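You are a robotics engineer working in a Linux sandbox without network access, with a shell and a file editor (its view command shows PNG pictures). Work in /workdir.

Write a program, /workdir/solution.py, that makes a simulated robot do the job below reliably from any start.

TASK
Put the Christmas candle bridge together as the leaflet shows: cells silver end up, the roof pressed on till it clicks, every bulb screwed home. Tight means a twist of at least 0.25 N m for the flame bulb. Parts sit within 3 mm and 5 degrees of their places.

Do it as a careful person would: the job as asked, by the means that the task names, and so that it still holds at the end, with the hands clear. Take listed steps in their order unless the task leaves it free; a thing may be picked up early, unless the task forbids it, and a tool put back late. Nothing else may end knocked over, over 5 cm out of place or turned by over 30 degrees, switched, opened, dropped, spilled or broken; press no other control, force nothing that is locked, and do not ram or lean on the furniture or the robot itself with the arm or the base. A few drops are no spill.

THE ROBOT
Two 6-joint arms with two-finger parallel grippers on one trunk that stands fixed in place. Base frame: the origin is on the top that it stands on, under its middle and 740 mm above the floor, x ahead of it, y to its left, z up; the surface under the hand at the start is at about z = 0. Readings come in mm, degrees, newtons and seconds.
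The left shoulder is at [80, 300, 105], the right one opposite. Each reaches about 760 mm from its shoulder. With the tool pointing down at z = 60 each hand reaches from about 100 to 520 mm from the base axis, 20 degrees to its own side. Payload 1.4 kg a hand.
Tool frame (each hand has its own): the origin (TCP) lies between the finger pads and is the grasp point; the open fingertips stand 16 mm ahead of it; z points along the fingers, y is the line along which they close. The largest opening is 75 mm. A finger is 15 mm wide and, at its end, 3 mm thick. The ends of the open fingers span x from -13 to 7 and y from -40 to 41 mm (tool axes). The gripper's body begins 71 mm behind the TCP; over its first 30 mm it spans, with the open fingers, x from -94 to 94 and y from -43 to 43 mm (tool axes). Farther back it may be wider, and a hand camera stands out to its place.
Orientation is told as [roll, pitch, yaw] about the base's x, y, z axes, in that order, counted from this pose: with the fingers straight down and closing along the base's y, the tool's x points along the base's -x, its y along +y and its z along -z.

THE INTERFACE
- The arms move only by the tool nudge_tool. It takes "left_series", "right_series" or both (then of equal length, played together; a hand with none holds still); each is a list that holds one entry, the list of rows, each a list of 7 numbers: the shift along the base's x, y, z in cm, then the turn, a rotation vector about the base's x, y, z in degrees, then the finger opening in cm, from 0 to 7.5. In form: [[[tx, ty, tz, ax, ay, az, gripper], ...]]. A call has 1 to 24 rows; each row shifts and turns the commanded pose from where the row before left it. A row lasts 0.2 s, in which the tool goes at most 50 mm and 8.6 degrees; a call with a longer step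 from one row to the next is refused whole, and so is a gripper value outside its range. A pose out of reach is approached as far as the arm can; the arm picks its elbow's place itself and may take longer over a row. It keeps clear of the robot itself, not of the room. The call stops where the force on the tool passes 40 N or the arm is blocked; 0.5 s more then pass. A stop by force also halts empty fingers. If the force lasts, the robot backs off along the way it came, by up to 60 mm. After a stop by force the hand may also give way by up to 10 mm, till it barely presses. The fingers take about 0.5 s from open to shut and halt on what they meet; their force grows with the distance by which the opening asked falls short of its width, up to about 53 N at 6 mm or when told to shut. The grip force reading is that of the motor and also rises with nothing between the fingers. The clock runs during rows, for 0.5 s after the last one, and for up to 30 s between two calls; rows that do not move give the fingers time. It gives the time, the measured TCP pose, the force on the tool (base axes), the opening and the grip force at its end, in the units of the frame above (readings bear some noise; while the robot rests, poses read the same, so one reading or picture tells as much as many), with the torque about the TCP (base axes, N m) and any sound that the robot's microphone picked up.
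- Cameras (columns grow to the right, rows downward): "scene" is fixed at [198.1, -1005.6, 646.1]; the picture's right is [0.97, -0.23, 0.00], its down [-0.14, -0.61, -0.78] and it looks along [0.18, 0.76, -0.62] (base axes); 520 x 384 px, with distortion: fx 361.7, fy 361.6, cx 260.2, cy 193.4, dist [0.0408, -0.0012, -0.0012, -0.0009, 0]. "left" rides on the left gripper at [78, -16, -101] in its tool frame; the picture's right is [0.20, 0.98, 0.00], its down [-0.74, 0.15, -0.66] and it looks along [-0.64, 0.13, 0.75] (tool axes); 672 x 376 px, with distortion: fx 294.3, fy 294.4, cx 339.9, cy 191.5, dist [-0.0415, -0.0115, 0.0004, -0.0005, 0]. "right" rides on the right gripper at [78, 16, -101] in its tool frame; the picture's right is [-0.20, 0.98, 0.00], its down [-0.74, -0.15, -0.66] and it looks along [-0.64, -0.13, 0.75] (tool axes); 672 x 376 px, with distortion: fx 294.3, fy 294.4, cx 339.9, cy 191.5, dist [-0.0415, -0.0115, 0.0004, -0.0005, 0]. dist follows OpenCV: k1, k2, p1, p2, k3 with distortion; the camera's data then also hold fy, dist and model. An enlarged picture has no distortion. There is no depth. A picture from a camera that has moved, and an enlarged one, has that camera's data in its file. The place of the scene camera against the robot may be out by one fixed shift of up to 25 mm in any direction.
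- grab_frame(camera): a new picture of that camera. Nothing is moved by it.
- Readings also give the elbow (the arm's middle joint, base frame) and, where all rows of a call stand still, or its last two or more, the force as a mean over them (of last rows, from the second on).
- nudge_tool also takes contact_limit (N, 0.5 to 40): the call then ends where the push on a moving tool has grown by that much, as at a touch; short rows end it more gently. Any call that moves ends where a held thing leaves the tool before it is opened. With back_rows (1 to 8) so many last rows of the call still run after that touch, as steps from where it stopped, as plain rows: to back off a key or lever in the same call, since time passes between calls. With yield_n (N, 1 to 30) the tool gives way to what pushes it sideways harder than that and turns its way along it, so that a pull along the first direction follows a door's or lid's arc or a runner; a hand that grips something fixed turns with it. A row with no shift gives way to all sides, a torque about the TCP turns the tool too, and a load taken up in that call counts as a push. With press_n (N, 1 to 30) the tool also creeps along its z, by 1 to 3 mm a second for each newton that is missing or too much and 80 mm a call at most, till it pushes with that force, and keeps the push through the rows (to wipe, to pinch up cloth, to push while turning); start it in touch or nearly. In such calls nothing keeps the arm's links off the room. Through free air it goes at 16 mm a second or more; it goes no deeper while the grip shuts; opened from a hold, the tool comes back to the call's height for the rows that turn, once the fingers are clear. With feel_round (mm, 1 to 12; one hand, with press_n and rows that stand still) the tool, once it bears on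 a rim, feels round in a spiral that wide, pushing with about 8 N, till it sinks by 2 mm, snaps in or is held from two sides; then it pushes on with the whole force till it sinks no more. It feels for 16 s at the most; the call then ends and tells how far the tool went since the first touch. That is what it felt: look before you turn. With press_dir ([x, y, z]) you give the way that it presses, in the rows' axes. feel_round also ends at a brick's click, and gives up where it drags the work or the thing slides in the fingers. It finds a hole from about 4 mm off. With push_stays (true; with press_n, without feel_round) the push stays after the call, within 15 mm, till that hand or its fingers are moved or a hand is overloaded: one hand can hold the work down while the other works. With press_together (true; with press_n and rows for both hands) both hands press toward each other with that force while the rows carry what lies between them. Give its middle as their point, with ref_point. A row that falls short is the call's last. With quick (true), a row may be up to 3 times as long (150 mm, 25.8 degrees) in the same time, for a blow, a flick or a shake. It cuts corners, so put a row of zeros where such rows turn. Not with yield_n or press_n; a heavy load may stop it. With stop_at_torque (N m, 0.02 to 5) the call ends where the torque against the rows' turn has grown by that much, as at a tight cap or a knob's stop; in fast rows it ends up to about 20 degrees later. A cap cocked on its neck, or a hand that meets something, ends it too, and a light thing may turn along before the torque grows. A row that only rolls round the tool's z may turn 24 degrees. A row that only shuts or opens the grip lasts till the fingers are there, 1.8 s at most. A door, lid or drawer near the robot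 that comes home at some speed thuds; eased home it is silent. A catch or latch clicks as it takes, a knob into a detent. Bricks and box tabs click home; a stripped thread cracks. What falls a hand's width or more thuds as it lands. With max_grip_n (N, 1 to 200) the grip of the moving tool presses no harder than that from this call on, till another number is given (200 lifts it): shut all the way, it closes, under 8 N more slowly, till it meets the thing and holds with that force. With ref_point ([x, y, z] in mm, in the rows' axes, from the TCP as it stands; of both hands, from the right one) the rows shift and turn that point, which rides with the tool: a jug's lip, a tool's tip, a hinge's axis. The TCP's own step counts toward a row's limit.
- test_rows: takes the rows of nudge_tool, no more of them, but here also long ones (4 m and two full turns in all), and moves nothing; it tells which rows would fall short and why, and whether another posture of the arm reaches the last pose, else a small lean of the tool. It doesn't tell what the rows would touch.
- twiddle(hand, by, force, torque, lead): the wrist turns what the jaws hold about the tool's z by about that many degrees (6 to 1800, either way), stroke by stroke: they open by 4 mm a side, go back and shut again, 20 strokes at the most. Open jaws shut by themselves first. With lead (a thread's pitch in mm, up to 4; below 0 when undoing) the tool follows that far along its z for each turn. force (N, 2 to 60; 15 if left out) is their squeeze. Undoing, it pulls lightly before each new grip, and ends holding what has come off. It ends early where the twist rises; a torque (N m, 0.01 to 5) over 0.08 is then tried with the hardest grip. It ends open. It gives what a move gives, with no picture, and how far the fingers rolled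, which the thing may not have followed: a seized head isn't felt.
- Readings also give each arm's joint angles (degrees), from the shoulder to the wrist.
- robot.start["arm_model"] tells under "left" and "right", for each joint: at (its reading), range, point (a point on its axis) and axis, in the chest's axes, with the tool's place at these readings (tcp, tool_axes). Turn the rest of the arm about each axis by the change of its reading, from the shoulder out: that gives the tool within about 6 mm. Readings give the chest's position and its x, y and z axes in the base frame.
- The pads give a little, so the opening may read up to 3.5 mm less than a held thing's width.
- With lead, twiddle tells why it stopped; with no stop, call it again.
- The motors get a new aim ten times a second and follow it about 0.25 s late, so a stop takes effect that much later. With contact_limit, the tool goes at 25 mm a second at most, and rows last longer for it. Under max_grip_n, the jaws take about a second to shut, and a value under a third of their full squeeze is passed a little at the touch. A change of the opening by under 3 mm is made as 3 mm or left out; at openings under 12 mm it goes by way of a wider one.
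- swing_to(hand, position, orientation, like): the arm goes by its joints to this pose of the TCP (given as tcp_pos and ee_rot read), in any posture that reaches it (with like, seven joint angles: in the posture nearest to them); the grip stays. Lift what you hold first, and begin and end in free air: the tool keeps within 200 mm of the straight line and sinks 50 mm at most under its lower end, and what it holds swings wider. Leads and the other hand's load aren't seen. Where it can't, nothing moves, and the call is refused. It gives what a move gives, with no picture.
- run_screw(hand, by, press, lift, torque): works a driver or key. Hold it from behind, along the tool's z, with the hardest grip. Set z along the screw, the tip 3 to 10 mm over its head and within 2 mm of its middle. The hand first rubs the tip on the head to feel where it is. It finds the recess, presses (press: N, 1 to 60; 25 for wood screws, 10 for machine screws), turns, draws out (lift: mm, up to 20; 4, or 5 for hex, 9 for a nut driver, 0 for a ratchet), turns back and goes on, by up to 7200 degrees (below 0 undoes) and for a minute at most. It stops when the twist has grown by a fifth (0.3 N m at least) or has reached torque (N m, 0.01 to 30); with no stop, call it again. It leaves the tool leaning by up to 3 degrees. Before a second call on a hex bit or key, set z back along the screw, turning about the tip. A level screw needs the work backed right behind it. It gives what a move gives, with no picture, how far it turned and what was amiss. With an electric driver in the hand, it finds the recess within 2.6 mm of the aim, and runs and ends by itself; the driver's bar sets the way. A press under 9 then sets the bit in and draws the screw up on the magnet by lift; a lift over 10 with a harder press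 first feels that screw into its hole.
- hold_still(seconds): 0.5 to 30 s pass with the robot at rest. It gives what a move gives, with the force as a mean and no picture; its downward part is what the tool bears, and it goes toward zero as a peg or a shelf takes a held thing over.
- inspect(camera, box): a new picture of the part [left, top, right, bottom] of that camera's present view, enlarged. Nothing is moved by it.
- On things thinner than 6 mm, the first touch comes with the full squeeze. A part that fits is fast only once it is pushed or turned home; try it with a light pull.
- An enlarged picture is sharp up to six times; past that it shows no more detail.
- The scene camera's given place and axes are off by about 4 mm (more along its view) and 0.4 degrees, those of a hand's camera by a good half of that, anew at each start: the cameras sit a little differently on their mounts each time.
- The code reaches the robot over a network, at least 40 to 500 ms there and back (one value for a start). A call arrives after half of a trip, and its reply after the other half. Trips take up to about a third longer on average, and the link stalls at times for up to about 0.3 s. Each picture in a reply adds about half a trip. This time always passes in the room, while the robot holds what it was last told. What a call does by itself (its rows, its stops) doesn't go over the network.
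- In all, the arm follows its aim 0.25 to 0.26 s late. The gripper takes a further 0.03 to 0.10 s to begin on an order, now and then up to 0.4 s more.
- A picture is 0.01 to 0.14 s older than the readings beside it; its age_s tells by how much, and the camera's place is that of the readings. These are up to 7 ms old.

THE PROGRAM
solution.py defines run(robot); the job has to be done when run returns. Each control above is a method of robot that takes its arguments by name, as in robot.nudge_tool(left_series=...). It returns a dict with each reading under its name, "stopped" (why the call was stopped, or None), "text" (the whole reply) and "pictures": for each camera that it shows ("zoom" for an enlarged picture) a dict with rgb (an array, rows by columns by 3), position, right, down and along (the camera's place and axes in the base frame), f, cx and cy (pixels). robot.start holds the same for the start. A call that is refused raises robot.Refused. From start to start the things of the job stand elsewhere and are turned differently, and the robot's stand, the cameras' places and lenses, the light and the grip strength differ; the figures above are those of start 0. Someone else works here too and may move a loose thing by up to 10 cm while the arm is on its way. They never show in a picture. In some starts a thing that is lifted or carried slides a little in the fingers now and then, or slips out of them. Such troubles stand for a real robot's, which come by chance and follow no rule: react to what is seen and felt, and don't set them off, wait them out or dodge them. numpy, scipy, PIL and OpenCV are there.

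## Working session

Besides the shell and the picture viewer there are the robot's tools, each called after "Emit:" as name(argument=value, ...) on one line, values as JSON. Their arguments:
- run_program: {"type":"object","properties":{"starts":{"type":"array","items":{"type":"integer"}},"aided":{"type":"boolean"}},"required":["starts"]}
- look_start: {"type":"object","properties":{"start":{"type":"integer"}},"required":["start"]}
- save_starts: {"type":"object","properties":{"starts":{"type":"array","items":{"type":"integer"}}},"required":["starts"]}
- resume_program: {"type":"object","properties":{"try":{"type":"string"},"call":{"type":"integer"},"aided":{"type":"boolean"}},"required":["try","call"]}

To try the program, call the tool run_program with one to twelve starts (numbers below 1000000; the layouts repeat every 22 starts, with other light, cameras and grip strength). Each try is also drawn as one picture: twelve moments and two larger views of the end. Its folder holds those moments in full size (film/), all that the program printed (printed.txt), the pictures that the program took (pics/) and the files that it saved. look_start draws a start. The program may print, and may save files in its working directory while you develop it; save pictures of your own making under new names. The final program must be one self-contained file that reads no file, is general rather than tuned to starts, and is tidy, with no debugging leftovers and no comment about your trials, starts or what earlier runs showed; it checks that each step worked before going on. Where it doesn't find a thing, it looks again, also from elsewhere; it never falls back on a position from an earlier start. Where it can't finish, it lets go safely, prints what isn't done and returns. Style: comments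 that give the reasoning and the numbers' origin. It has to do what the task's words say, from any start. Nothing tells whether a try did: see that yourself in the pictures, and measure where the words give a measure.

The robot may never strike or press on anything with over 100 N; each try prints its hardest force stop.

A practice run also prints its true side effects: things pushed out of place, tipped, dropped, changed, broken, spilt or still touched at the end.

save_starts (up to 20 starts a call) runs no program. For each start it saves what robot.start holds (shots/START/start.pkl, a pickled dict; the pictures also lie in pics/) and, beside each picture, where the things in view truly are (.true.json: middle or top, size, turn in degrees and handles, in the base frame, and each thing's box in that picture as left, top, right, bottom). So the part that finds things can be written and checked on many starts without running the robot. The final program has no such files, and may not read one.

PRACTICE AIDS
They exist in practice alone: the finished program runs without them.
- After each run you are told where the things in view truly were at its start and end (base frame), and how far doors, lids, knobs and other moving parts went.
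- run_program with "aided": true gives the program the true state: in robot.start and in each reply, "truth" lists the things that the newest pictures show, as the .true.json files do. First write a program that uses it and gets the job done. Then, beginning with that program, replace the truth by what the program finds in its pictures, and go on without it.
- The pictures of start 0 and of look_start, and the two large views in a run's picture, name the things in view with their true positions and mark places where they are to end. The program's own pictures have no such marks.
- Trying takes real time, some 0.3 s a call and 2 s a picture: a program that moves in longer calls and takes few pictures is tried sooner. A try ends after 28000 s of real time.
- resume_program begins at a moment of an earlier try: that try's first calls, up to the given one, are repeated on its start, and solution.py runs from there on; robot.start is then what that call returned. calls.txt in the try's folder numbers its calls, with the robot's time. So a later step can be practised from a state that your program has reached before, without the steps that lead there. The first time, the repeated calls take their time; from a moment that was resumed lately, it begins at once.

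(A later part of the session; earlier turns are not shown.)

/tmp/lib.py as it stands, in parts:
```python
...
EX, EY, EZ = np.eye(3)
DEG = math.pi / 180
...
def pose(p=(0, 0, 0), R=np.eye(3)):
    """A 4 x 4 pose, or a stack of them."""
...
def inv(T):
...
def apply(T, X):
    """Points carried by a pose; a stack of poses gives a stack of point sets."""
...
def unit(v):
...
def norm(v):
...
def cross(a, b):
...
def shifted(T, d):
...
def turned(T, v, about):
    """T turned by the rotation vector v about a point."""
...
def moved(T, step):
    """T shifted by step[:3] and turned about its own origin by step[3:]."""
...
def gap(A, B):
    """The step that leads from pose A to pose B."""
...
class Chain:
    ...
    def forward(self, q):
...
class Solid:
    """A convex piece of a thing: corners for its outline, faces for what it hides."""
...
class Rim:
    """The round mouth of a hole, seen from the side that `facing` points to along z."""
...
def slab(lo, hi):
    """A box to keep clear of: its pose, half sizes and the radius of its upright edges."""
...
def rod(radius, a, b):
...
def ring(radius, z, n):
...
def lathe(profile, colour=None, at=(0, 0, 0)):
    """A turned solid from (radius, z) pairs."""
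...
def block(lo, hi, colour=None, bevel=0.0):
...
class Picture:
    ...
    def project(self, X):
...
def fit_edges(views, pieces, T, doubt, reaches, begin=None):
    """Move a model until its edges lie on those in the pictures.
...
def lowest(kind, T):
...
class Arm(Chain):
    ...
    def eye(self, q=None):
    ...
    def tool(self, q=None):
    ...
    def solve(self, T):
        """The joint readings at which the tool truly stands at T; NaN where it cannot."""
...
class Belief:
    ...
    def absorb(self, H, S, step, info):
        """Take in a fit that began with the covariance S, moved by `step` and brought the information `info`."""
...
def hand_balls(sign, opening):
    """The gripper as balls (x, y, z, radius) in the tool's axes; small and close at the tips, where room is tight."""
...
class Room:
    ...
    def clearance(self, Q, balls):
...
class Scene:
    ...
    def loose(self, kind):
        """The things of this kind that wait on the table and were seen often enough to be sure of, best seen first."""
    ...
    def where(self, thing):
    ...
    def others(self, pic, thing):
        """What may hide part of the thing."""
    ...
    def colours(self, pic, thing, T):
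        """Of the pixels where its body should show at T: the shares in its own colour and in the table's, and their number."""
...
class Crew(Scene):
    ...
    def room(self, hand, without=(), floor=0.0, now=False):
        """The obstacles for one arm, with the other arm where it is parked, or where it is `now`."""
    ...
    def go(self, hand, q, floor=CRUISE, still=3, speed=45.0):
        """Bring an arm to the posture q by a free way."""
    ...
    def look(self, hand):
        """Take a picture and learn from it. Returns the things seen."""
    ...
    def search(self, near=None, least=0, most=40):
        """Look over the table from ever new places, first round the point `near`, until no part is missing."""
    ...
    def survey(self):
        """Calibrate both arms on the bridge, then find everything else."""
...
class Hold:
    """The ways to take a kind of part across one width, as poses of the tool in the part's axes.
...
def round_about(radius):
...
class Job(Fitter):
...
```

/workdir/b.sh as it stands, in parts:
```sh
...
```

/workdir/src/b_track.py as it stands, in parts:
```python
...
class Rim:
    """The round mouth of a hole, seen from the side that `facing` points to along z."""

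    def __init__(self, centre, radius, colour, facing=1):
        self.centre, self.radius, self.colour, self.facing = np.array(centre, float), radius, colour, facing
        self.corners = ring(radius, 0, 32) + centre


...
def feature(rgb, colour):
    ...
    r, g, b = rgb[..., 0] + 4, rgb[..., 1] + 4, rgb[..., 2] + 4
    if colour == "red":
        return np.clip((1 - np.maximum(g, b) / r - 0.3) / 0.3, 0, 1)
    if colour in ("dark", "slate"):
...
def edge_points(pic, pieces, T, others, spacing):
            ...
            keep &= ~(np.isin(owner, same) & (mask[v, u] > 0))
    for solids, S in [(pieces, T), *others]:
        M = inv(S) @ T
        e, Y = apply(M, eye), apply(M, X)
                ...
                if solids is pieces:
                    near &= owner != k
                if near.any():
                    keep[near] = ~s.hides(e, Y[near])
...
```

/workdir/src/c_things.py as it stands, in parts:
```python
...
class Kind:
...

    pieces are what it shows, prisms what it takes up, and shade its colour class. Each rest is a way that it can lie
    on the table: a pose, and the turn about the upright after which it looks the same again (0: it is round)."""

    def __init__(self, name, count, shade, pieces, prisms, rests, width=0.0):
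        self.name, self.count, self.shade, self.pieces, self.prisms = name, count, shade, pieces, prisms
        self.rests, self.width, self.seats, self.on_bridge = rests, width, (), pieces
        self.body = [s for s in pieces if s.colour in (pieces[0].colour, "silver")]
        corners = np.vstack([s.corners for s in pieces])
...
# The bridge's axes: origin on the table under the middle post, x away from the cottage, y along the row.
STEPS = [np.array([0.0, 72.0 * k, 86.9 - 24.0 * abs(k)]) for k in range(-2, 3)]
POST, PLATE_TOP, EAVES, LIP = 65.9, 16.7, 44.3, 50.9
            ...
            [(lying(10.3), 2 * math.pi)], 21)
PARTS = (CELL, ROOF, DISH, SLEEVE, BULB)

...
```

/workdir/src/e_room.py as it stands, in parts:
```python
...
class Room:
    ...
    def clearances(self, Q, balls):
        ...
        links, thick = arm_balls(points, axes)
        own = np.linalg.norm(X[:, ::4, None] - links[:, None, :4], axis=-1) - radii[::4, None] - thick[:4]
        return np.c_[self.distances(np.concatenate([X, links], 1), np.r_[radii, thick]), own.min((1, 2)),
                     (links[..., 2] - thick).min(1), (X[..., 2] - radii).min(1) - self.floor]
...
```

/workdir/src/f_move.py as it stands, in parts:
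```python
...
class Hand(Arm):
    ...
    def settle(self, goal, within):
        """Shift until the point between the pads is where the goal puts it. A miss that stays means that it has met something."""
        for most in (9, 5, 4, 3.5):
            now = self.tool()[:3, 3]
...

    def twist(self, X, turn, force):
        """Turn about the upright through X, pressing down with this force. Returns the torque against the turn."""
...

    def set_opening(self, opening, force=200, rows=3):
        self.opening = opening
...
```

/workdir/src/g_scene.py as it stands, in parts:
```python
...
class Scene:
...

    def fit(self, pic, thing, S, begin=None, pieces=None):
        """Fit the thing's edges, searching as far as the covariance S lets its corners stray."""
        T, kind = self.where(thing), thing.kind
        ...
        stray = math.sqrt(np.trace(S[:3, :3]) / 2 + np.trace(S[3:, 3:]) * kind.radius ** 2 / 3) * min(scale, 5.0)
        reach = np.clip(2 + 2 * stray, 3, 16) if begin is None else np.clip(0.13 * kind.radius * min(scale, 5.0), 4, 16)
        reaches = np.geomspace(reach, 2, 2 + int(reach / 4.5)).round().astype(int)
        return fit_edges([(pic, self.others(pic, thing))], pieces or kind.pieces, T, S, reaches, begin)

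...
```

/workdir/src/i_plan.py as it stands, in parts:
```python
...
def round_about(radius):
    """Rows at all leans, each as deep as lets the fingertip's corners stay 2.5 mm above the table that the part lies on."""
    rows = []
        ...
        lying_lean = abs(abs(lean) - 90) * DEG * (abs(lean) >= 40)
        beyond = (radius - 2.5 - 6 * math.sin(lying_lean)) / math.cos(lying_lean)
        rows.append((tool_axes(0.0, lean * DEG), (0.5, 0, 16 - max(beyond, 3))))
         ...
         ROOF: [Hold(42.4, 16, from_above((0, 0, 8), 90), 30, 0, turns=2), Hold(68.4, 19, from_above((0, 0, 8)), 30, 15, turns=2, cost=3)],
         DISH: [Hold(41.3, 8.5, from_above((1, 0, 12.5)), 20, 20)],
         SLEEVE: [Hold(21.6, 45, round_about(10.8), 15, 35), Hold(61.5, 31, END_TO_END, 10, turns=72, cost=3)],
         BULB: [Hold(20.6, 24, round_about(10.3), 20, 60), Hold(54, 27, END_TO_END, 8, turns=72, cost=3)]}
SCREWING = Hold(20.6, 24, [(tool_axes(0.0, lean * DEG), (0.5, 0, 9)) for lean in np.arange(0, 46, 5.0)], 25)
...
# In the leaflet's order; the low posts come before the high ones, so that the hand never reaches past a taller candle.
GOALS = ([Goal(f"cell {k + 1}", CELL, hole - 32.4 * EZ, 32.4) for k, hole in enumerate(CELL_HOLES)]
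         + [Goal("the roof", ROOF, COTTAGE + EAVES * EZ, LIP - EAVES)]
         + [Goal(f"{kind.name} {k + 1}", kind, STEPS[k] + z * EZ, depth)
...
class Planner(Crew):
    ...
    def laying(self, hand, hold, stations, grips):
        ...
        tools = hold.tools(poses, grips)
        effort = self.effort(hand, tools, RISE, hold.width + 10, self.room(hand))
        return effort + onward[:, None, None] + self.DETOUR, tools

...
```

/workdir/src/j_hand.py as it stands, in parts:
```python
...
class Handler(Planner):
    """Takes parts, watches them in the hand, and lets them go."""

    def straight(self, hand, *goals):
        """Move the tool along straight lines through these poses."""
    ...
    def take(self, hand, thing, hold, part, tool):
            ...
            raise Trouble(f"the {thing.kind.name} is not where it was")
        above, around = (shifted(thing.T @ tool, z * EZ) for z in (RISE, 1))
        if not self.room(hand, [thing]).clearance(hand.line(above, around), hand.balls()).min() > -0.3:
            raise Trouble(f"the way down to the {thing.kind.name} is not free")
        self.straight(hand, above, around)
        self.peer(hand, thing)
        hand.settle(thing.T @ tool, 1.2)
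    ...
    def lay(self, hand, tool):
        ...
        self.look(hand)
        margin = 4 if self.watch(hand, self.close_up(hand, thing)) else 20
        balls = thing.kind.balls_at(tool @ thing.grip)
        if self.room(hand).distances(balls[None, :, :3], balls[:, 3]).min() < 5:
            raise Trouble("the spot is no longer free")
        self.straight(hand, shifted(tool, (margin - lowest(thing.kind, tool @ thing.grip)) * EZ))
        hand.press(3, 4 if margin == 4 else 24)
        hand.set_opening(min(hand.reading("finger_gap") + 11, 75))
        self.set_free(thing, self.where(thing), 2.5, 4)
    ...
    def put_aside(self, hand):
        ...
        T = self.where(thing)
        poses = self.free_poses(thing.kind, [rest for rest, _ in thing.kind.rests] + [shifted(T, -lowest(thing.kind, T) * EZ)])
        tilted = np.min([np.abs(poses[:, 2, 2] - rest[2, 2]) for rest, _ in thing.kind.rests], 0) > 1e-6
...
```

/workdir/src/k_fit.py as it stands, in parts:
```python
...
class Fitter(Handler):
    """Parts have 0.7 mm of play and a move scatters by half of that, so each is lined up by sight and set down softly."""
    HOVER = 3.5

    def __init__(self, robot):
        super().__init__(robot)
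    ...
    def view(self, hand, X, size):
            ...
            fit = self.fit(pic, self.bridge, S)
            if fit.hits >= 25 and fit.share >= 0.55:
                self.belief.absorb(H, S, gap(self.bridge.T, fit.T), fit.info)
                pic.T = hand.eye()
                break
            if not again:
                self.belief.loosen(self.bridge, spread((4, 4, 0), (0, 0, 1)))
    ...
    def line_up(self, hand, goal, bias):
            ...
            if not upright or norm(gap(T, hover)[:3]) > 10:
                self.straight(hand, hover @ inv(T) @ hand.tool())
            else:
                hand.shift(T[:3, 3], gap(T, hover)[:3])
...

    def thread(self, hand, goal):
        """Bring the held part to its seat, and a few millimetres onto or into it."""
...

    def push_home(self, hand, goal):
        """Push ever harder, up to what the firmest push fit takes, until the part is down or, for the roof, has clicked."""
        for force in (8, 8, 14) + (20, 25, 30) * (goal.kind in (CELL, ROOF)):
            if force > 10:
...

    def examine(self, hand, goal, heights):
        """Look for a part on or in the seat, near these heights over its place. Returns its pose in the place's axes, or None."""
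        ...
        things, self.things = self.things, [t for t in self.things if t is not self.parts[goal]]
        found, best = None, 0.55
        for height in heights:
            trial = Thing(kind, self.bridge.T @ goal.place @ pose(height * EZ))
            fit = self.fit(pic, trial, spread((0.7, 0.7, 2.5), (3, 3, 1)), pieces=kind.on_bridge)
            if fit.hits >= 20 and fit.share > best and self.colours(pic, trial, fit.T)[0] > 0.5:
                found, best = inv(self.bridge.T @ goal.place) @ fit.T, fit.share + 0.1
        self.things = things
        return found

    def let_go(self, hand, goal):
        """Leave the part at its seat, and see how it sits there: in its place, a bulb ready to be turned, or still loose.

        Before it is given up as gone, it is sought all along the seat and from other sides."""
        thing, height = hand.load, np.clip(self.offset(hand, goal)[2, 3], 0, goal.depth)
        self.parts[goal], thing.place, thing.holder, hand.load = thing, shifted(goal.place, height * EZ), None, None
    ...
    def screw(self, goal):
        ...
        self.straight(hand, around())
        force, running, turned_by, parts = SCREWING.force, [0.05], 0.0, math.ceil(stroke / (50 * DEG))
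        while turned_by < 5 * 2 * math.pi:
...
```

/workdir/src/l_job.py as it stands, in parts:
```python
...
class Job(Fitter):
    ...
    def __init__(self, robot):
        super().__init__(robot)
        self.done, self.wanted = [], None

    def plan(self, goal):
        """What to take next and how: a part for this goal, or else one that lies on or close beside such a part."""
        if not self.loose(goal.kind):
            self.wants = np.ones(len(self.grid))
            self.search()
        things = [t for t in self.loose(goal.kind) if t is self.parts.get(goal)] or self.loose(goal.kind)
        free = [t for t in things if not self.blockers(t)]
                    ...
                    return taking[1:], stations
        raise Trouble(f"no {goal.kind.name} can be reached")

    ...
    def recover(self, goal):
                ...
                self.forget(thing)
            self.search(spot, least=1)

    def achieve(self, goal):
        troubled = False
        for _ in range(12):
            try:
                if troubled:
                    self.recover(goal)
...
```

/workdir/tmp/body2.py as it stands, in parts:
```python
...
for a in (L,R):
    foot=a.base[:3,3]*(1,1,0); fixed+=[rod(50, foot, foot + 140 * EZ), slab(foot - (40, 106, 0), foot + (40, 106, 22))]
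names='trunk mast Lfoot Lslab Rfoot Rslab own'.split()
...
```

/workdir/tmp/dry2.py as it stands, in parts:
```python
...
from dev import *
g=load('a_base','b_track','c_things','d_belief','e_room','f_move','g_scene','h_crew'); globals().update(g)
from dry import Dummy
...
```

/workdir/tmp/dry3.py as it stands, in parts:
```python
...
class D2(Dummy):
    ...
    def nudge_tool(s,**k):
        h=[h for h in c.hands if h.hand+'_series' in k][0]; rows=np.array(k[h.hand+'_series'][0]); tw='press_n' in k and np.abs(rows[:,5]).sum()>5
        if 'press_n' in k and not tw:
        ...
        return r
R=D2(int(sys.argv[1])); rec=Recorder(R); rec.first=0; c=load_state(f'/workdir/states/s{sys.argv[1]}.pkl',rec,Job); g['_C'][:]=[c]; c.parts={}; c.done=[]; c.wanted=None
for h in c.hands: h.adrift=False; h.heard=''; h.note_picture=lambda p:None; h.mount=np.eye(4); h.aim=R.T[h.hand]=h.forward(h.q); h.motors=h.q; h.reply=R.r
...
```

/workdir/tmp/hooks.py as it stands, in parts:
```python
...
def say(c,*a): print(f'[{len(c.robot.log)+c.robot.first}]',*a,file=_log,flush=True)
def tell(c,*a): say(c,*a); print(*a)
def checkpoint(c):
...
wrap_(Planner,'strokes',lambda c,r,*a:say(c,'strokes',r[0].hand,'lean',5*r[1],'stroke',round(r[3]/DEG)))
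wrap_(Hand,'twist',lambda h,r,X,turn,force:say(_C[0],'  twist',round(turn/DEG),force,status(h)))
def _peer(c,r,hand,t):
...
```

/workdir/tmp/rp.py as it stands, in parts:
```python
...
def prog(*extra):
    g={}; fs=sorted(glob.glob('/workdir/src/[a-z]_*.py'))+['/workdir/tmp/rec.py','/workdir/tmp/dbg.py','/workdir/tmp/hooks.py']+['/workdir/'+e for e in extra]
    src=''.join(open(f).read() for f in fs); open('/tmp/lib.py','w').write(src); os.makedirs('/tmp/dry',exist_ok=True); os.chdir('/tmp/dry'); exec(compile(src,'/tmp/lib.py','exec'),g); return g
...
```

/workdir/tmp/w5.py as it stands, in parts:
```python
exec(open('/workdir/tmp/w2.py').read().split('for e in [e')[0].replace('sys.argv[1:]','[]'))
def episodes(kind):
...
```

```bash
cd /workdir && cat > tmp/ed.py <<'EOF'
def sub(f,a,b,n=1):
    p=f'/workdir/src/{f}.py' if '/' not in f else f'/workdir/{f}'; s=open(p).read()
    assert s.count(a)>=1,(f,a); assert n==0 or s.count(a)==n,(f,a,s.count(a)); open(p,'w').write(s.replace(a,b))
EOF
cat > /tmp/e1.py <<'EOF'
import sys; sys.path.insert(0,'/workdir/tmp')
from ed import sub
# ---- models
sub('b_track','''    """The round mouth of a hole, seen from the side that `facing` points to along z."""

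    def __init__(self, centre, radius, colour, facing=1):
        self.centre, self.radius, self.colour, self.facing = np.array(centre, float), radius, colour, facing
        self.corners = ring(radius, 0, 32) + centre
''','''    """A round edge, seen from the side that `facing` points to along z; if it lies in a hollow, through that one's `mouth`."""

    def __init__(self, centre, radius, colour, facing=1, mouth=None):
        self.centre, self.radius, self.colour, self.facing = np.array(centre, float), radius, colour, facing
        self.corners, self.mouth = ring(radius, 0, 48) + centre, mouth

    def frames(self, eye, X):
        """Which of the points are seen through this rim."""
        through = X + (eye - X) * (self.centre[2] - X[:, 2:]) / (eye[2] - X[:, 2:])
        return np.linalg.norm(through - self.centre, axis=1) < self.radius - 0.7
''')
sub('b_track','''    for solids, S in [(pieces, T), *others]:
        M = inv(S) @ T''','''    sunk = [k for k, s in enumerate(pieces) if isinstance(s, Rim) and s.mouth]
    for k in sunk:
        keep[owner == k] &= pieces[k].mouth.frames(eye, X[owner == k])
    for solids, S in [(pieces, T), *others]:
        M = inv(S) @ T''')
sub('b_track','''                    near &= owner != k
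''','''                    near &= ~np.isin(owner, sunk + [k])
''')
sub('b_track','''    if colour == "red":
        return np.clip((1 - np.maximum''','''    if colour == "any":
        return 0 * r
    if colour == "red":
        return np.clip((1 - np.maximum''')
sub('c_things','''    pieces are what it shows, prisms what it takes up, and shade its colour class. Each rest is a way that it can lie
    on the table: a pose, and the turn about the upright after which it looks the same again (0: it is round)."""

    def __init__(self, name, count, shade, pieces, prisms, rests, width=0.0):
        self.name, self.count, self.shade, self.pieces, self.prisms = name, count, shade, pieces, prisms
        self.rests, self.width, self.seats, self.on_bridge = rests, width, (), pieces
''','''    pieces are what it shows, close what it shows when enlarged, prisms what it takes up, and shade its colour class.
    Each rest is a way that it can lie on the table: a pose, and the turn about the upright after which it looks the
    same again (0: it is round)."""

    def __init__(self, name, count, shade, pieces, prisms, rests, close=None):
        self.name, self.count, self.shade, self.pieces, self.prisms = name, count, shade, pieces, prisms
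        self.rests, self.seats = rests, ()
        self.close = self.on_bridge = close or pieces
''')
s=open('/workdir/src/c_things.py').read()
a=s.index("STEPS = [np"); b=s.index("PARTS = (CELL")
s=s[:a]+'''STEPS = [np.array([0.0, 72.0 * k, 88.0 - 24.0 * abs(k)]) for k in range(-2, 3)]
POST, PLATE_TOP, EAVES, LIP = 66.0, 17.8, 45.4, 52.0
COTTAGE = np.array([-69.8, 0, 0])
CELL_HOLES = [COTTAGE + (0, y, LIP) for y in (-16, 16)]

RED_PARTS = [block((-97, -189, 1.1), (29, 189, PLATE_TOP), "red", 1.5)] + [
    block((-23.3, y - 35.4, 14), (23.3, y + 35.4, z), "red", 1.5) for _, y, z in STEPS]
WHITE_PARTS = [block(COTTAGE + (-20.8, -33.9, PLATE_TOP), COTTAGE + (20.8, 33.9, EAVES), "white"),
               block(COTTAGE + (-17.4, -30.2, EAVES), COTTAGE + (17.4, 30.2, LIP), "white")]
BRIDGE = Kind("bridge", 1, "red",
              RED_PARTS + WHITE_PARTS + [lathe([(7, 0), (7, POST)], "dark", s) for s in STEPS]
              + [Rim(s + EZ * POST, 5.5, "dark") for s in STEPS] + [Rim(c, 7.6, "dark") for c in CELL_HOLES],
              [slab(s.corners.min(0), s.corners.max(0)) for s in RED_PARTS + WHITE_PARTS]
              + [rod(7, s, s + EZ * POST) for s in STEPS], [(pose(), 2 * math.pi)])

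# From afar the sides of a cell's silver end only mirror their surroundings.
CELL_SHAFT, CELL_END = lathe([(6.9, 0), (6.9, 33.4)], "green"), [(6.9, 48.1), (6.4, 48.8)]
CELL = Kind("cell", 2, "cell", [CELL_SHAFT, lathe([(6.9, 33.4), (6.9, 47.6)]), lathe([(6.9, 47.6), *CELL_END], "silver")],
            [rod(7, (0, 0, 0), (0, 0, 50))], [(pose(), 0), (lying(7), 2 * math.pi)],
            [CELL_SHAFT, lathe([(6.9, 33.4), *CELL_END], "silver")])
ROOF = Kind("roof", 1, "dark",
            [Solid([(x, y, z) for x, z in ((-21.2, 0), (21.2, 0), (-21.2, 24.3), (21.2, 24.3), (0, 40.7))
                    for y in (-34.2, 34.2)], "slate")],
            [slab((-21.2, -34.2, 0), (21.2, 34.2, 29)), slab((-13, -34.2, 0), (13, 34.2, 41))], [(pose(), math.pi)])
DISH_WALL, DISH_MOUTH = [(16, 0), (20.85, 1.9), (20.9, 12)], Rim((0, 0, 12), 19.04, "any")
DISH_RIMS = [Rim((0, 0, 12), 20.9, "yellow"), DISH_MOUTH, Rim((0, 0, 3), 7.78, "any", mouth=DISH_MOUTH)]
DISH = Kind("dish", 5, "warm", [lathe(DISH_WALL, "yellow")], [rod(21, (0, 0, 0), (0, 0, 12))], [(pose(), 0)],
            [lathe(DISH_WALL, "yellow"), *DISH_RIMS])
DISH.on_bridge = [lathe(DISH_WALL), *DISH_RIMS[:2]]  # there its wall mirrors the red
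SLEEVE = Kind("sleeve", 5, "white",
              [lathe([(10.85, 0.4), (10.85, 61.6)], "white"), Rim((0, 0, 61.8), 7.7, "dark"), Rim((0, 0, 0.2), 7.7, "dark", -1)],
              [rod(11, (0, 0, 0), (0, 0, 62))], [(pose(), 0), (lying(11), math.pi)])
GLASS = lathe([(7.1, 9.6), (9.5, 13.8), (10.3, 20), (10.3, 27.7), (7.8, 37.6), (4.9, 45), (1.25, 54)], "yellow")
THREAD = [(2.8, 0.35), (4.26, 2), (4.26, 9.6)]
BULB = Kind("bulb", 5, "warm", [GLASS, lathe(THREAD)],
            [rod(4.5, (0, 0, 0), (0, 0, 54)), rod(10.4, (0, 0, 10), (0, 0, 33)), rod(8.5, (0, 0, 33), (0, 0, 44))],
            [(lying(10.3), 2 * math.pi)], [GLASS, lathe(THREAD, "silver")])
BULB.on_bridge = BULB.pieces
'''+s[b:]
open('/workdir/src/c_things.py','w').write(s)
sub('g_scene','''        return fit_edges([(pic, self.others(pic, thing))], pieces or kind.pieces, T, S, reaches, begin)''',
'''        pieces = pieces or (kind.close if pic.enlarged else kind.pieces)
        return fit_edges([(pic, self.others(pic, thing))], pieces, T, S, reaches, begin)''')
# ---- room
sub('h_crew','''rod(50, foot, foot + 140 * EZ), slab(foot - (40, 106, 0), foot + (40, 106, 22))]''','''rod(72, foot, foot + 134 * EZ), slab(foot - (52, 128, 0), foot + (52, 128, 56))]''')
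sub('e_room','''- radii[::4, None] - thick[:4]
''','''- radii[::4, None] - thick[:4] - 24
''')
# ---- plan
sub('i_plan','stay 2.5 mm above','stay 3.2 mm above'); sub('i_plan','(radius - 2.5 - 6','(radius - 3.2 - 6')
sub('i_plan','Hold(41.3, 8.5,','Hold(41.8, 9,'); sub('i_plan','round_about(10.3), 20, 60)','round_about(10.3), 20, 50)')
sub('i_plan','''hole - 32.4 * EZ, 32.4)''','''hole - 33.8 * EZ, 33.8)''')
sub('i_plan','''COTTAGE + EAVES * EZ, LIP - EAVES)''','''COTTAGE + (LIP - 5.8) * EZ, 5.8)''')
sub('i_plan','''        effort = self.effort(hand, tools, RISE, hold.width + 10, self.room(hand))
        return effort + onward''','''        effort = self.effort(hand, shifted(tools, 2.5 * EZ), RISE, hold.width + 10, self.room(hand))  # it may drop the last bit
        return effort + onward''')
EOF
python3 /tmp/e1.py && grep -n "\.width\b" src/*.py | grep "kind.width"; cat > tmp/w9.py <<'EOF'
__name__='x'
exec(open('/workdir/tmp/w5.py').read())
ims=[]
for kind in (DISH,SLEEVE,BULB):
  for e in episodes(kind):
    c,h,t=setup(kind,e['w'][0]); goal=[x for x in GOALS if x.name==e['goal']][0]; out=[]; al=[]; g0=t.grip; tl=[]
    for k,w in enumerate(e['w']):
        p=w['p']; h.T=w['tool']; c.o=[(kinds[n].pieces,shifted(T,-1.1*EZ*(n=='bridge'))) for n,T in w['others']]
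        ok=c.watch(h,p); M=inv(shifted(w['bridge'],-1.1*EZ)@goal.place)@h.T@t.grip
        ray=unit(t.grip[:3,3]-apply(inv(h.T),p.T[:3,3])); al.append(f"{(t.grip-g0)[:3,3]@ray:.1f}"+('' if ok else '?')); tl.append(f"{gap(g0,t.grip)[4]/DEG:.0f}")
        z=M[2,3]-goal.depth
        if w['F'][2]>3.5 and (z>-4 or M[2,3]<4) and w['F'][2]<13: out.append(f"{z if z>-4 else M[2,3]:.1f}"+('r' if z>-4 else 's'))
        if k==2 and kind is DISH:
            T=h.T@t.grip; im=overlay(g,p,[(kind.close,T)],1.5,c.o); u,v=(1.5*p.project(apply(T,DISH.centre))).astype(int); ims.append(cv2.getRectSubPix(im,(440,400),(float(u),float(v))))
    print(e['run'][4:],e['goal'],' '.join(out),'|',' '.join(al[:10]),'| tilt',' '.join(tl[:10]))
cv2.imwrite('/tmp/sheet.png',np.vstack([np.hstack(ims[:4]),np.hstack(ims[4:8])]))
EOF
./py tmp/w9.py
```

```text
start11 dish 1 -1.4r | 0.3 0.3 0.3 0.3 0.4 0.2 -0.0 -0.1 -0.2 | tilt -0 -0 -0 -0 1 2 2 2 2
start11 dish 5  | -0.4 -0.7 -0.8 -0.9 -0.9 | tilt 0 -0 -0 -0 0
start2 dish 1 -2.7r | 0.9 1.1 1.1 1.2 1.2 1.2 1.2 1.2 1.2 | tilt 0 1 1 1 1 1 1 1 1
start2 dish 5 -1.3r | 1.0 0.6 0.3 0.2 0.1 0.0 -0.0 -0.1 -0.1 -0.2 | tilt 1 -0 -0 -0 -0 -0 -0 -0 -0 0
start4 dish 1  | 0.7 0.8 0.8 0.9 0.9 0.9 0.9 0.9? | tilt -0 -0 -0 -0 -0 -0 -0 -0
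start4 dish 5  | 1.5 1.9 2.1 2.2 2.3 | tilt 1 1 1 1 1
start5 dish 1  | 1.6 1.4 1.2 1.1 1.1 1.0 | tilt 1 0 0 0 0 0
start5 dish 5  | 1.1 1.1 1.1 1.1 -0.1 | tilt -0 -0 -1 -1 11
start9 dish 1  | 0.8 0.2 -0.1 -0.3 -0.4 -0.5 -0.6 | tilt 1 -0 -0 -0 -0 -0 -0
start9 dish 5 -1.0r | 0.5 0.5 0.5 0.5 0.5 0.5 0.5 0.5 0.5 0.5 | tilt -1 -1 -1 -1 -1 -1 -1 -1 -1 -1
start11 sleeve 1  | 0.7 0.7 0.7 0.8 0.9 0.9 0.9 0.9 0.9 1.0 | tilt -1 -1 -1 -1 -1 -1 -1 -1 -1 -1
start11 sleeve 5  | -0.4 -0.4 -0.3 -0.3 -0.4 | tilt 0 -0 -0 -0 -0
start2 sleeve 1 0.5r 0.4r | -0.8 -0.6 -0.2 0.1 0.4 0.5 0.7 0.7 0.7 0.7 | tilt 0 0 -0 -0 -0 -0 -1 -0 -0 -0
start2 sleeve 5  | 1.0 0.6 0.4 0.2 0.2 0.1 -0.0 | tilt -1 -1 -0 -0 -0 -0 -0
start3 sleeve 1 -0.7r 0.2r | 0.9 0.7 0.9 1.0 -0.8 -1.2 -1.4 -1.4 -1.4 -1.4 | tilt -1 -0 -0 -0 -0 -0 -0 -0 -0 -0
start3 sleeve 5  | 1.7 1.3 1.1 0.9 0.8 0.7 0.6 0.6 | tilt -1 -1 -1 -0 -0 -0 -0 -0
start4 sleeve 1  | -0.3 -0.5 -0.7 -0.7 | tilt -0 0 -0 -0
start4 sleeve 5 -1.0r | -0.3 1.5 1.6 1.5 1.5 1.5 1.4 1.5 1.5 1.5 | tilt -0 -2 -2 -1 -1 -1 -1 -1 -1 -1
start5 sleeve 1 -1.4r | 0.5 0.4 0.4 0.4 0.4 0.5 0.5 0.5 0.4 0.4 | tilt -0 -0 -1 -1 -1 -1 -1 -1 -1 -1
start5 sleeve 5 -0.6r -0.2r -0.6r | 2.1 2.1 2.0 1.9 1.9 1.9 1.9 1.8 1.8 1.7 | tilt -1 -1 -1 -1 -1 -1 -1 -1 -1 -1
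start9 sleeve 1  | -0.5 -0.1 0.2 0.2 | tilt -0 -0 -1 -1
start9 sleeve 5 -1.4r -0.8r | -0.1 -0.0 0.0 0.1 0.1 0.2 0.2 -0.1 -0.4 -0.7 | tilt -0 -0 -0 -0 -0 -0 -0 -0 -0 -0
start11 bulb 1  | 1.2 1.3 1.6 1.8 2.0 2.1 2.1 2.3 | tilt -3 -3 -4 -4 -4 -4 -4 -4
start2 bulb 1 -2.0r -2.5r | -0.9 -1.0 -1.3 -1.5 -1.5 -1.7 -1.6 -1.8 -1.8 -2.0 | tilt 1 1 1 1 1 1 1 1 1 1
start3 bulb 1  | 1.2 1.4 1.7 2.0 2.0 | tilt -3 -3 -3 -4 -4
start4 bulb 1  | 0.3 0.3 0.3? 0.6 -0.4 -1.0 -1.5 -1.6 | tilt -1 -1 -1 8 9 10 10 11
```

View /tmp/sheet.png

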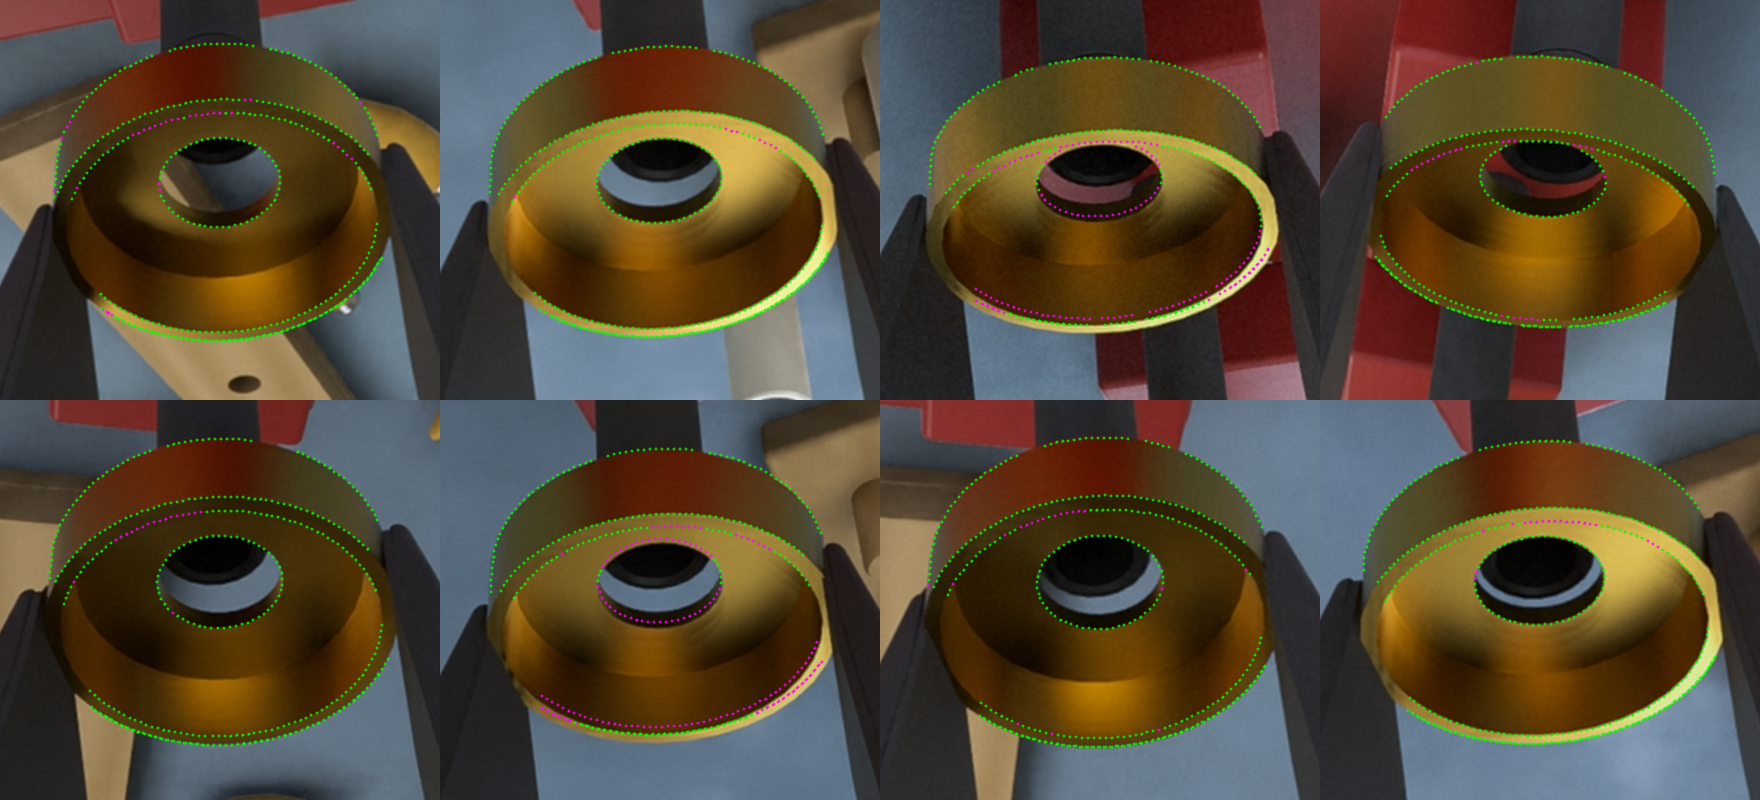

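```bash
cd /workdir && cat > /tmp/e2.py <<'EOF'
import sys; sys.path.insert(0,'/workdir/tmp')
from ed import sub
sub('g_scene','''    def fit(self, pic, thing, S, begin=None, pieces=None):
        """Fit the thing's edges, searching as far as the covariance S lets its corners stray."""''','''    def fit(self, pic, thing, S, begin=None, pieces=None, widest=16):
        """Fit the thing's edges, searching as far as the covariance S lets its corners stray."""''')
sub('g_scene','''        reach = np.clip(2 + 2 * stray, 3, 16) if begin is None else np.clip(0.13 * kind.radius * min(scale, 5.0), 4, 16)
''','''        reach = min(max(2 + 2 * stray, 3) if begin is None else max(0.13 * kind.radius * min(scale, 5.0), 4), widest)
''')
sub('j_hand','''        best = None
        for k, (shift, turn) in enumerate(((0.15, 0.4), (2.5, 6), (6, 16))):
            if k < 2 or best[0].share < 0.8:
                S = in_axes(thing.grip_doubt + sliding(thing, shift, turn), tool[:3, :3])
                fit = self.fit(pic, thing, S)
                if best is None or fit.share > best[0].share + 0.08 and fit.hits > best[0].hits + 5:
                    best = fit, S
        fit, S = best
''','''        best = None
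        # The two edges of a rim are easily taken for each other, so the fit is also begun again from tipped poses.
        for shift, turn, tip, enough in ((0.15, 0.4, 0, 1), (2.5, 6, 0, 1), (6, 16, 0, 0.8), (2.5, 6, 4, 0.9), (2.5, 6, -4, 0.9)):
            if best is None or best[0].share < enough:
                S = in_axes(thing.grip_doubt + sliding(thing, shift, turn), tool[:3, :3])
                if tip:
                    near = apply(best[0].T, thing.kind.centre) + tool[:3, 0] * thing.hold.width / 2
                    fit = self.fit(pic, thing, S, turned(best[0].T, tool[:3, 1] * tip * DEG, near), widest=5)
                else:
                    fit = self.fit(pic, thing, S)
                if best is None or fit.share > best[0].share + 0.08 and fit.hits > best[0].hits + 5:
                    best = fit, S
        fit, S = best
''')
EOF
python3 /tmp/e2.py && ./py tmp/w9.py | head -10
```

```text
start11 dish 1 -0.9r | 0.3 0.3 0.3 0.3 -0.4 -0.4 -0.4 -0.4 -0.4 | tilt -0 -0 -0 -0 2 2 2 2 2
start11 dish 5  | -0.4 -0.7 -0.8 -0.9 -0.9 | tilt 0 -0 -0 -0 0
start2 dish 1 -1.3r | -0.3 -0.3 -0.4 -0.5 -0.5 -0.6 -0.6 -0.6 -0.6 | tilt -1 -1 -1 -1 -1 -1 -1 -1 -1
start2 dish 5 -1.3r | 0.0 -0.0 -0.1 -0.1 -0.2 -0.2 -0.2 -0.2 -0.3 -0.3 | tilt -1 -0 -0 -0 -0 -0 -0 -0 -0 0
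start4 dish 1  | 0.7 0.8 0.8 0.9 0.9 0.9 0.9 0.9? | tilt -0 -0 -0 -0 -0 -0 -0 -0
start4 dish 5  | 0.5 0.5 0.5 0.5 0.5 | tilt -1 -1 -1 -1 -1
start5 dish 1  | 0.9 0.9 0.9 0.9 0.9 0.9 | tilt -0 -0 -0 -0 -0 0
start5 dish 5  | 1.1 1.1 1.1 1.1 -0.2 | tilt -0 -0 -1 -1 10
start9 dish 1  | -0.7 -0.6 -0.7 -0.7 -0.8 -0.8 -0.8 | tilt -0 -0 -0 -0 -0 -0 -0
start9 dish 5 -1.0r | 0.5 0.5 0.5 0.5 0.5 0.5 0.5 0.5 0.5 0.5 | tilt -1 -1 -1 -1 -1 -1 -1 -1 -1 -1
```

View /tmp/sheet.png

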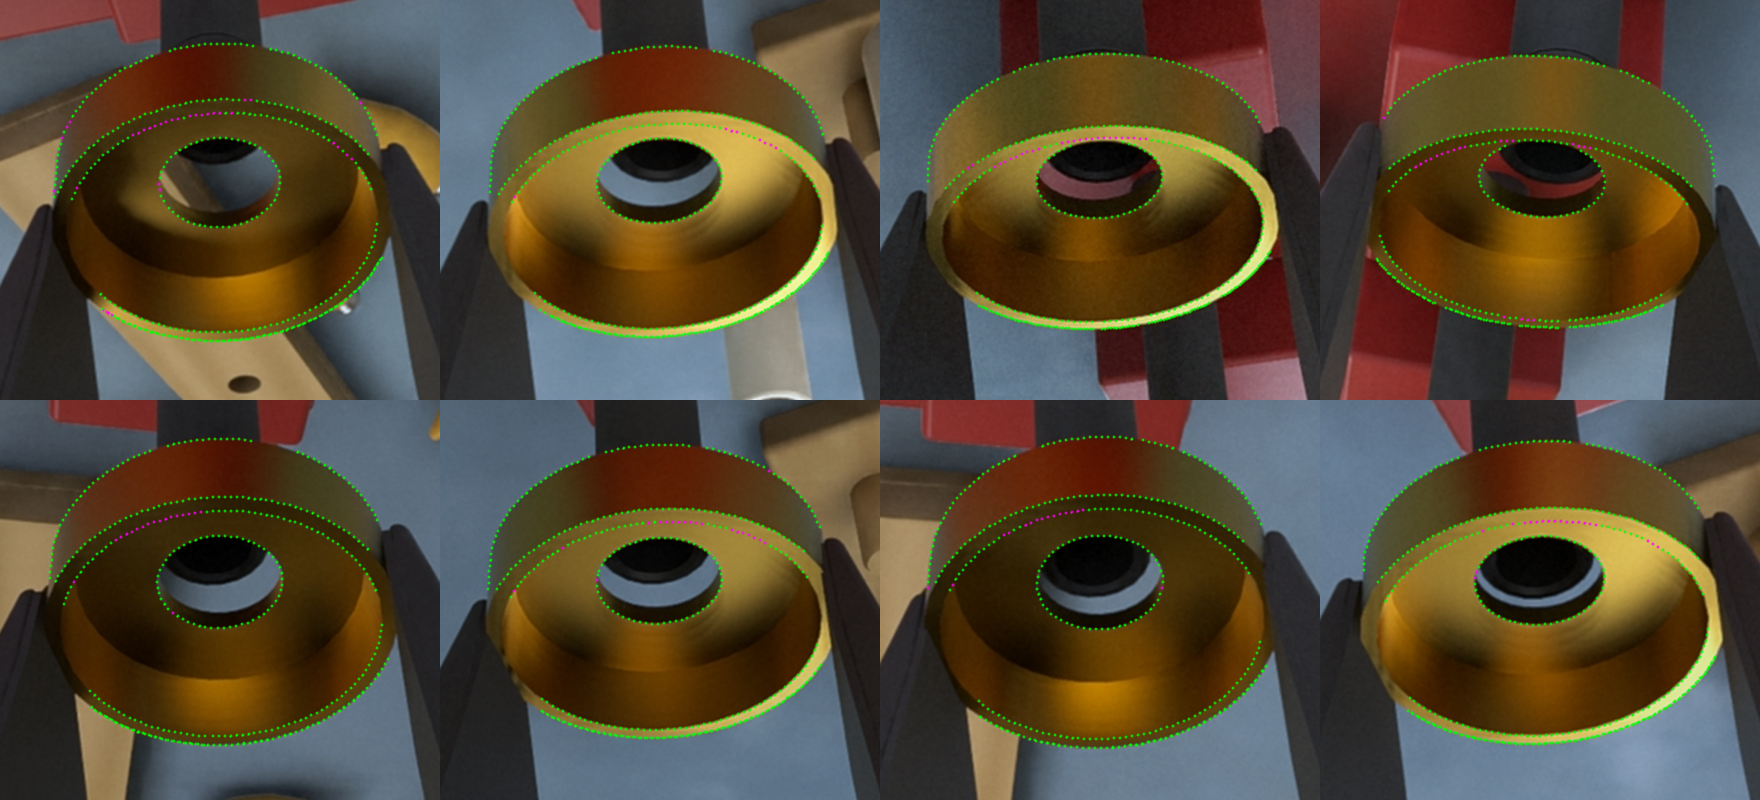

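```bash
cd /workdir && cat > /tmp/e3.py <<'EOF'
import sys; sys.path.insert(0,'/workdir/tmp')
from ed import sub
sub('f_move','for most in (9, 5, 4, 3.5):','for most in (15, 6, 4, 3.5):')
s=open('/workdir/src/f_move.py').read()
a=s.index("    def twist("); b=s.index("    def set_opening(")
s=s[:a]+'''    def lean_on(self, depth):
        """Put the aim so much lower: the soft arm then pushes on what it holds with about a newton for each millimetre."""
        self.send([shifted(self.aim, depth * np.array(self.downward()))], 0)

    def twist(self, X, turn):
        """Turn about the upright through X. Returns the torque against the turn."""
        start = self.tool()
        shares = np.linspace(0, 1, math.ceil(abs(turn) / (7 * DEG)) + 1)
        T = self.forward(self.solve(np.array([turned(start, EZ * turn * s, X) for s in shares])))
        if np.isnan(T).any():
            raise Trouble("the turn is out of reach")
        stop = self.send([moved(self.aim, gap(T[0], row)) for row in T[1:]])
        if stop:
            raise Trouble(f"the {self.hand} hand was stopped: {stop}")
        return -np.sign(turn) * self.reading("ft_torque")[2]

'''+s[b:]
open('/workdir/src/f_move.py','w').write(s)

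sub('j_hand','''        above, around = (shifted(thing.T @ tool, z * EZ) for z in (RISE, 1))
        if not self.room(hand, [thing]).clearance(hand.line(above, around), hand.balls()).min() > -0.3:
            raise Trouble(f"the way down to the {thing.kind.name} is not free")
        self.straight(hand, above, around)
''','''        above, near, around = (shifted(thing.T @ tool, z * EZ) for z in (RISE, self.SHORT, 1))
        if not self.room(hand, [thing]).clearance(hand.line(above, around), hand.balls()).min() > -0.3:
            raise Trouble(f"the way down to the {thing.kind.name} is not free")
        self.straight(hand, above, near)
''')
sub('j_hand','''    """Takes parts, watches them in the hand, and lets them go."""
''','''    """Takes parts, watches them in the hand, and lets them go."""
    SHORT = 7.0  # a long move dips by some millimetres before it ends, so it stops this far above anything that it could catch on
''')
sub('j_hand','''        margin = 4 if self.watch(hand, self.close_up(hand, thing)) else 20
''','''        margin = self.SHORT if self.watch(hand, self.close_up(hand, thing)) else 20
''')
sub('j_hand','''        self.straight(hand, shifted(tool, (margin - lowest(thing.kind, tool @ thing.grip)) * EZ))
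        hand.press(3, 4 if margin == 4 else 24)
''','''        balls = hand_balls(hand.sign, thing.hold.width)
        low = min(lowest(thing.kind, tool @ thing.grip), (apply(tool, balls[:, :3])[:, 2] - balls[:, 3]).min())
        self.straight(hand, shifted(tool, (margin - low) * EZ))
        hand.press(3, int(margin))
''')
s=open('/workdir/src/j_hand.py').read()
a=s.index("        poses = self.free_poses(thing.kind, [rest for rest, _ in thing.kind.rests] + [shifted(T")
s=s[:a]+'''        for drop in (0, 0, 5, 10, 20):
            poses = self.free_poses(thing.kind, [rest for rest, _ in thing.kind.rests] + [shifted(T, -lowest(thing.kind, T) * EZ)])
            tilted = np.min([np.abs(poses[:, 2, 2] - rest[2, 2]) for rest, _ in thing.kind.rests], 0) > 1e-6
            far = np.linalg.norm(poses[:, :3, 3] - T[:3, 3], axis=1) / 300
            cost, tools = self.laying(hand, thing.hold, (shifted(poses, drop * EZ), far + 8 * tilted), inv(thing.grip)[None])
            if cost.min() < np.inf:
                return self.lay(hand, tools[np.unravel_index(cost.argmin(), cost.shape)])
        raise Trouble(f"there is no spot for the {thing.kind.name}")
'''
open('/workdir/src/j_hand.py','w').write(s)

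sub('k_fit','''            if fit.hits >= 25 and fit.share >= 0.55:
                self.belief.absorb(H, S, gap(self.bridge.T, fit.T), fit.info)
                pic.T = hand.eye()
                break
''','''            if fit.hits >= 10 and fit.share >= 0.55:
                self.belief.absorb(H, S, gap(self.bridge.T, fit.T), fit.info)
                pic.T = hand.eye()
                break
            if fit.total < 60:  # too little of it shows to tell
                break
''')
sub('k_fit','''                self.straight(hand, hover @ inv(T) @ hand.tool())
''','''                self.straight(hand, hand.swing(mouth, self.SHORT + 1)[1] @ inv(T) @ hand.tool())
''')
s=open('/workdir/src/k_fit.py').read()
a=s.index("    def thread("); b=s.index("    def push_home(")
s=s[:a]+'''    def push(self, hand, goal, force):
        left = self.offset(hand, goal)[2, 3]
        hand.press(force, int(np.clip(3.5 * left / force + 4, 4, 24)))
        self.jolt()
        self.sight(hand, goal)

    def thread(self, hand, goal):
        """Bring the held part to its seat, and onto or into it. If it lands on the rim, it is tried again a little to one side."""
        thing = hand.load
        self.approach(hand, goal)
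        # The picture tells least about how far away things are, so the tries differ mostly in that.
        for away, aside in ((0, 0), (0, 0), (0.7, 0), (-0.7, 0), (0, 0.6), (0, -0.6), (1.4, 0), (-1.4, 0)):
            ray = unit((self.where(thing)[:3, 3] - hand.eye()[:3, 3]) * (1, 1, 0))
            self.lower(hand, goal, self.line_up(hand, goal, away * ray + aside * cross(EZ, ray)))
            if self.engaged(hand, goal) and goal.depth < 10:
                return
            if self.engaged(hand, goal):
                self.push(hand, goal, 8)
                if self.offset(hand, goal)[2, 3] < goal.depth - 7:
                    return
                self.lift(hand, 14)
            else:
                hand.turn_joints(hand.swing(self.where(thing), 3 + 1.5 * self.HOVER)[0])
            self.sight(hand, goal)
        raise Trouble(f"the {thing.kind.name} does not go in")

'''+s[b:]
a=s.index("        for force in (8, 8, 14) + (20"); b=s.index("    def examine(")
s=s[:a]+'''        hardest = 0
        for force in (8, 14) + (20, 25, 30) * (goal.kind in (CELL, ROOF)):
            if "snap" in hand.heard if goal.kind is ROOF else self.offset(hand, goal)[2, 3] < 1.8:
                break
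            if force > 10:
                hand.set_opening(0, 2.2 * force)
            self.push(hand, goal, force)
            hardest = force
        if hardest > 10:
            hand.press(2)  # or the hand would sink as it opens

'''+s[b:]
open('/workdir/src/k_fit.py','w').write(s)
sub('k_fit','''            if fit.hits >= 20 and fit.share > best and self.colours(pic, trial, fit.T)[0] > 0.5:
''','''            plain = fit.hits >= 40 and fit.share > 0.8
            if fit.share > best and (plain or fit.hits >= 20 and self.colours(pic, trial, fit.T)[0] > 0.5):
''')
s=open('/workdir/src/k_fit.py').read()
a=s.index("        force, running, turned_by, parts =")
s=s[:a]+'''        force, running, turned_by, stalled = SCREWING.force, [0.05], 0.0, False
        while turned_by < 5 * 2 * math.pi:
            # Near home the stroke is made in parts, and the hand holds the loose bridge down against the twist.
            parts, depth = (1, 6 if stalled else 2) if height > 1.9 else (math.ceil(stroke / (50 * DEG)), 7)
            hand.settle(around(), 1.4)
            hand.set_opening(0, force)
            if not self.holds(hand, SCREWING):
                raise Trouble("the fingers did not close on the bulb")
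            axis, torques = apply(hand.tool() @ inv(SCREWING.grips[row]), 0 * EZ), []
            hand.lean_on(depth)
            # The joints' friction is in the reading too; the free turns tell how much of it.
            while len(torques) < parts and sum(t > 0.15 for t in torques) < 2 and max(torques, default=0) <= self.TIGHT:
                torques.append(hand.twist(axis, -stroke / parts) - np.median(running))
            running += [t + np.median(running) for t in torques if t < 0.15]
            turn = stroke * len(torques) / parts
            turned_by += turn
            hand.lean_on(-depth)
            hand.set_opening(SCREWING.width + 10)
            before, height = height, gauge()
            stalled = height > before - 0.2
            if max(torques) > self.TIGHT:
                if height > 1.8:
                    raise Trouble("the bulb jams before it is home")
                hand.set_opening(42, rows=1)
                self.lift(hand)
                return
            force += 9 * (sum(t > 0.15 for t in torques) > 1)
            self.straight(hand, *(around(turn * s) for s in np.linspace(1, 0, 16)[1:]))
        raise Trouble("the bulb does not come tight")
'''
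s=s.replace('''    HOVER = 3.5
''','''    HOVER = 3.5
    TIGHT = 0.33  # N m: the 0.25 asked for, and what the reading may be off by
''')
open('/workdir/src/k_fit.py','w').write(s)
sub('l_job','self.search(spot, least=1)','self.search(spot, least=1, most=6)')
sub('l_job','''        if not self.loose(goal.kind):
            self.wants = np.ones(len(self.grid))
            self.search()
''','''        if not self.loose(goal.kind):
            self.wants = np.ones(len(self.grid))
            self.search(most=25)
''')
sub('l_job','''        raise Trouble(f"no {goal.kind.name} can be reached")''','''        self.dead_ends += 1
        raise Trouble(f"no {goal.kind.name} can be reached")''')
sub('l_job','''        self.done, self.wanted = [], None
''','''        self.done, self.wanted, self.dead_ends = [], None, 0
''')
sub('l_job','''        troubled = False
        for _ in range(12):
            try:
''','''        troubled, self.dead_ends = False, 0
        for _ in range(12):
            if self.dead_ends > 2:
                break
            try:
''')
sub('tmp/hooks.py',"""lambda h,r,X,turn,force:say(_C[0],'  twist',round(turn/DEG),force,status(h)))""","""lambda h,r,X,turn:say(_C[0],'  twist',round(turn/DEG),status(h)))""")
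sub('tmp/hooks.py',"def tell(c,*a): say(c,*a); print(*a)","_print=print\ndef tell(c,*a): say(c,*a); _print(*a)\ndef print(*a,**k): _print(*a,**k) if k else _print('PRINT',*a,file=_log,flush=True)")
EOF
python3 /tmp/e3.py && sed -i "s/tw='press_n' in k and np.abs(rows\[:,5\]).sum()>5/tw=h.opening==0 and h.load is None and np.abs(rows[:,5]).sum()>15 and h.reading('finger_gap')>5/; s/c.wanted=None/c.wanted=None; c.dead_ends=0/" tmp/dry3.py && ./py tmp/dry3.py 4 2>&1 | tail -5; grep -c . /tmp/dry/dev.txt; grep "TROUBLE" /tmp/dry/dev.txt | head
```

```text
done 18 t 1 cpu 25
316
```

```bash
cd /workdir && cat > tmp/bulbs.py <<'EOF'

def hard(c,goal,force):
    bulb=c.parts[goal]; hand,row,column,stroke=c.strokes(bulb,22.)
    T=c.where(bulb); A=SCREWING.tools(T)[row,column]
    hand.opening=42; c.go(hand,hand.solve(shifted(A,22*EZ))); c.look(hand); c.examine(hand,goal,[0]); A=SCREWING.tools(c.where(bulb))[row,column]; c.straight(hand,A); hand.settle(A,1.4)
    hand.set_opening(0,force); axis=apply(hand.tool()@inv(SCREWING.grips[row]),0*EZ); hand.lean_on(7); say(c,'HARD',force,status(hand))
    for k in range(4): hand.twist(axis,-15*DEG)
    hand.lean_on(-7); hand.set_opening(42); say(c,'  open',status(hand)); c.examine(hand,goal,[0]); c.lift(hand)
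def run(robot):
    c=begin(robot,Job,None)
    try:
        c.survey()
        for goal,force in ((GOALS[13],200),(GOALS[14],42),(GOALS[17],None)):
            if not c.achieve(goal): break
            if force: hard(c,goal,force)
        c.done=GOALS; c.leave(); tell(c,'t',max(h.reply['t'] for h in c.hands),'cpu',round(time.process_time()))
    except Exception: traceback.print_exc(); say(c,traceback.format_exc())
    c.robot.save()
EOF
./b.sh tmp/bulbs.py; rm -rf runs/02[3-4]_*/pics runs/01[4-9]_*/pics
```

```text
(no output)
```

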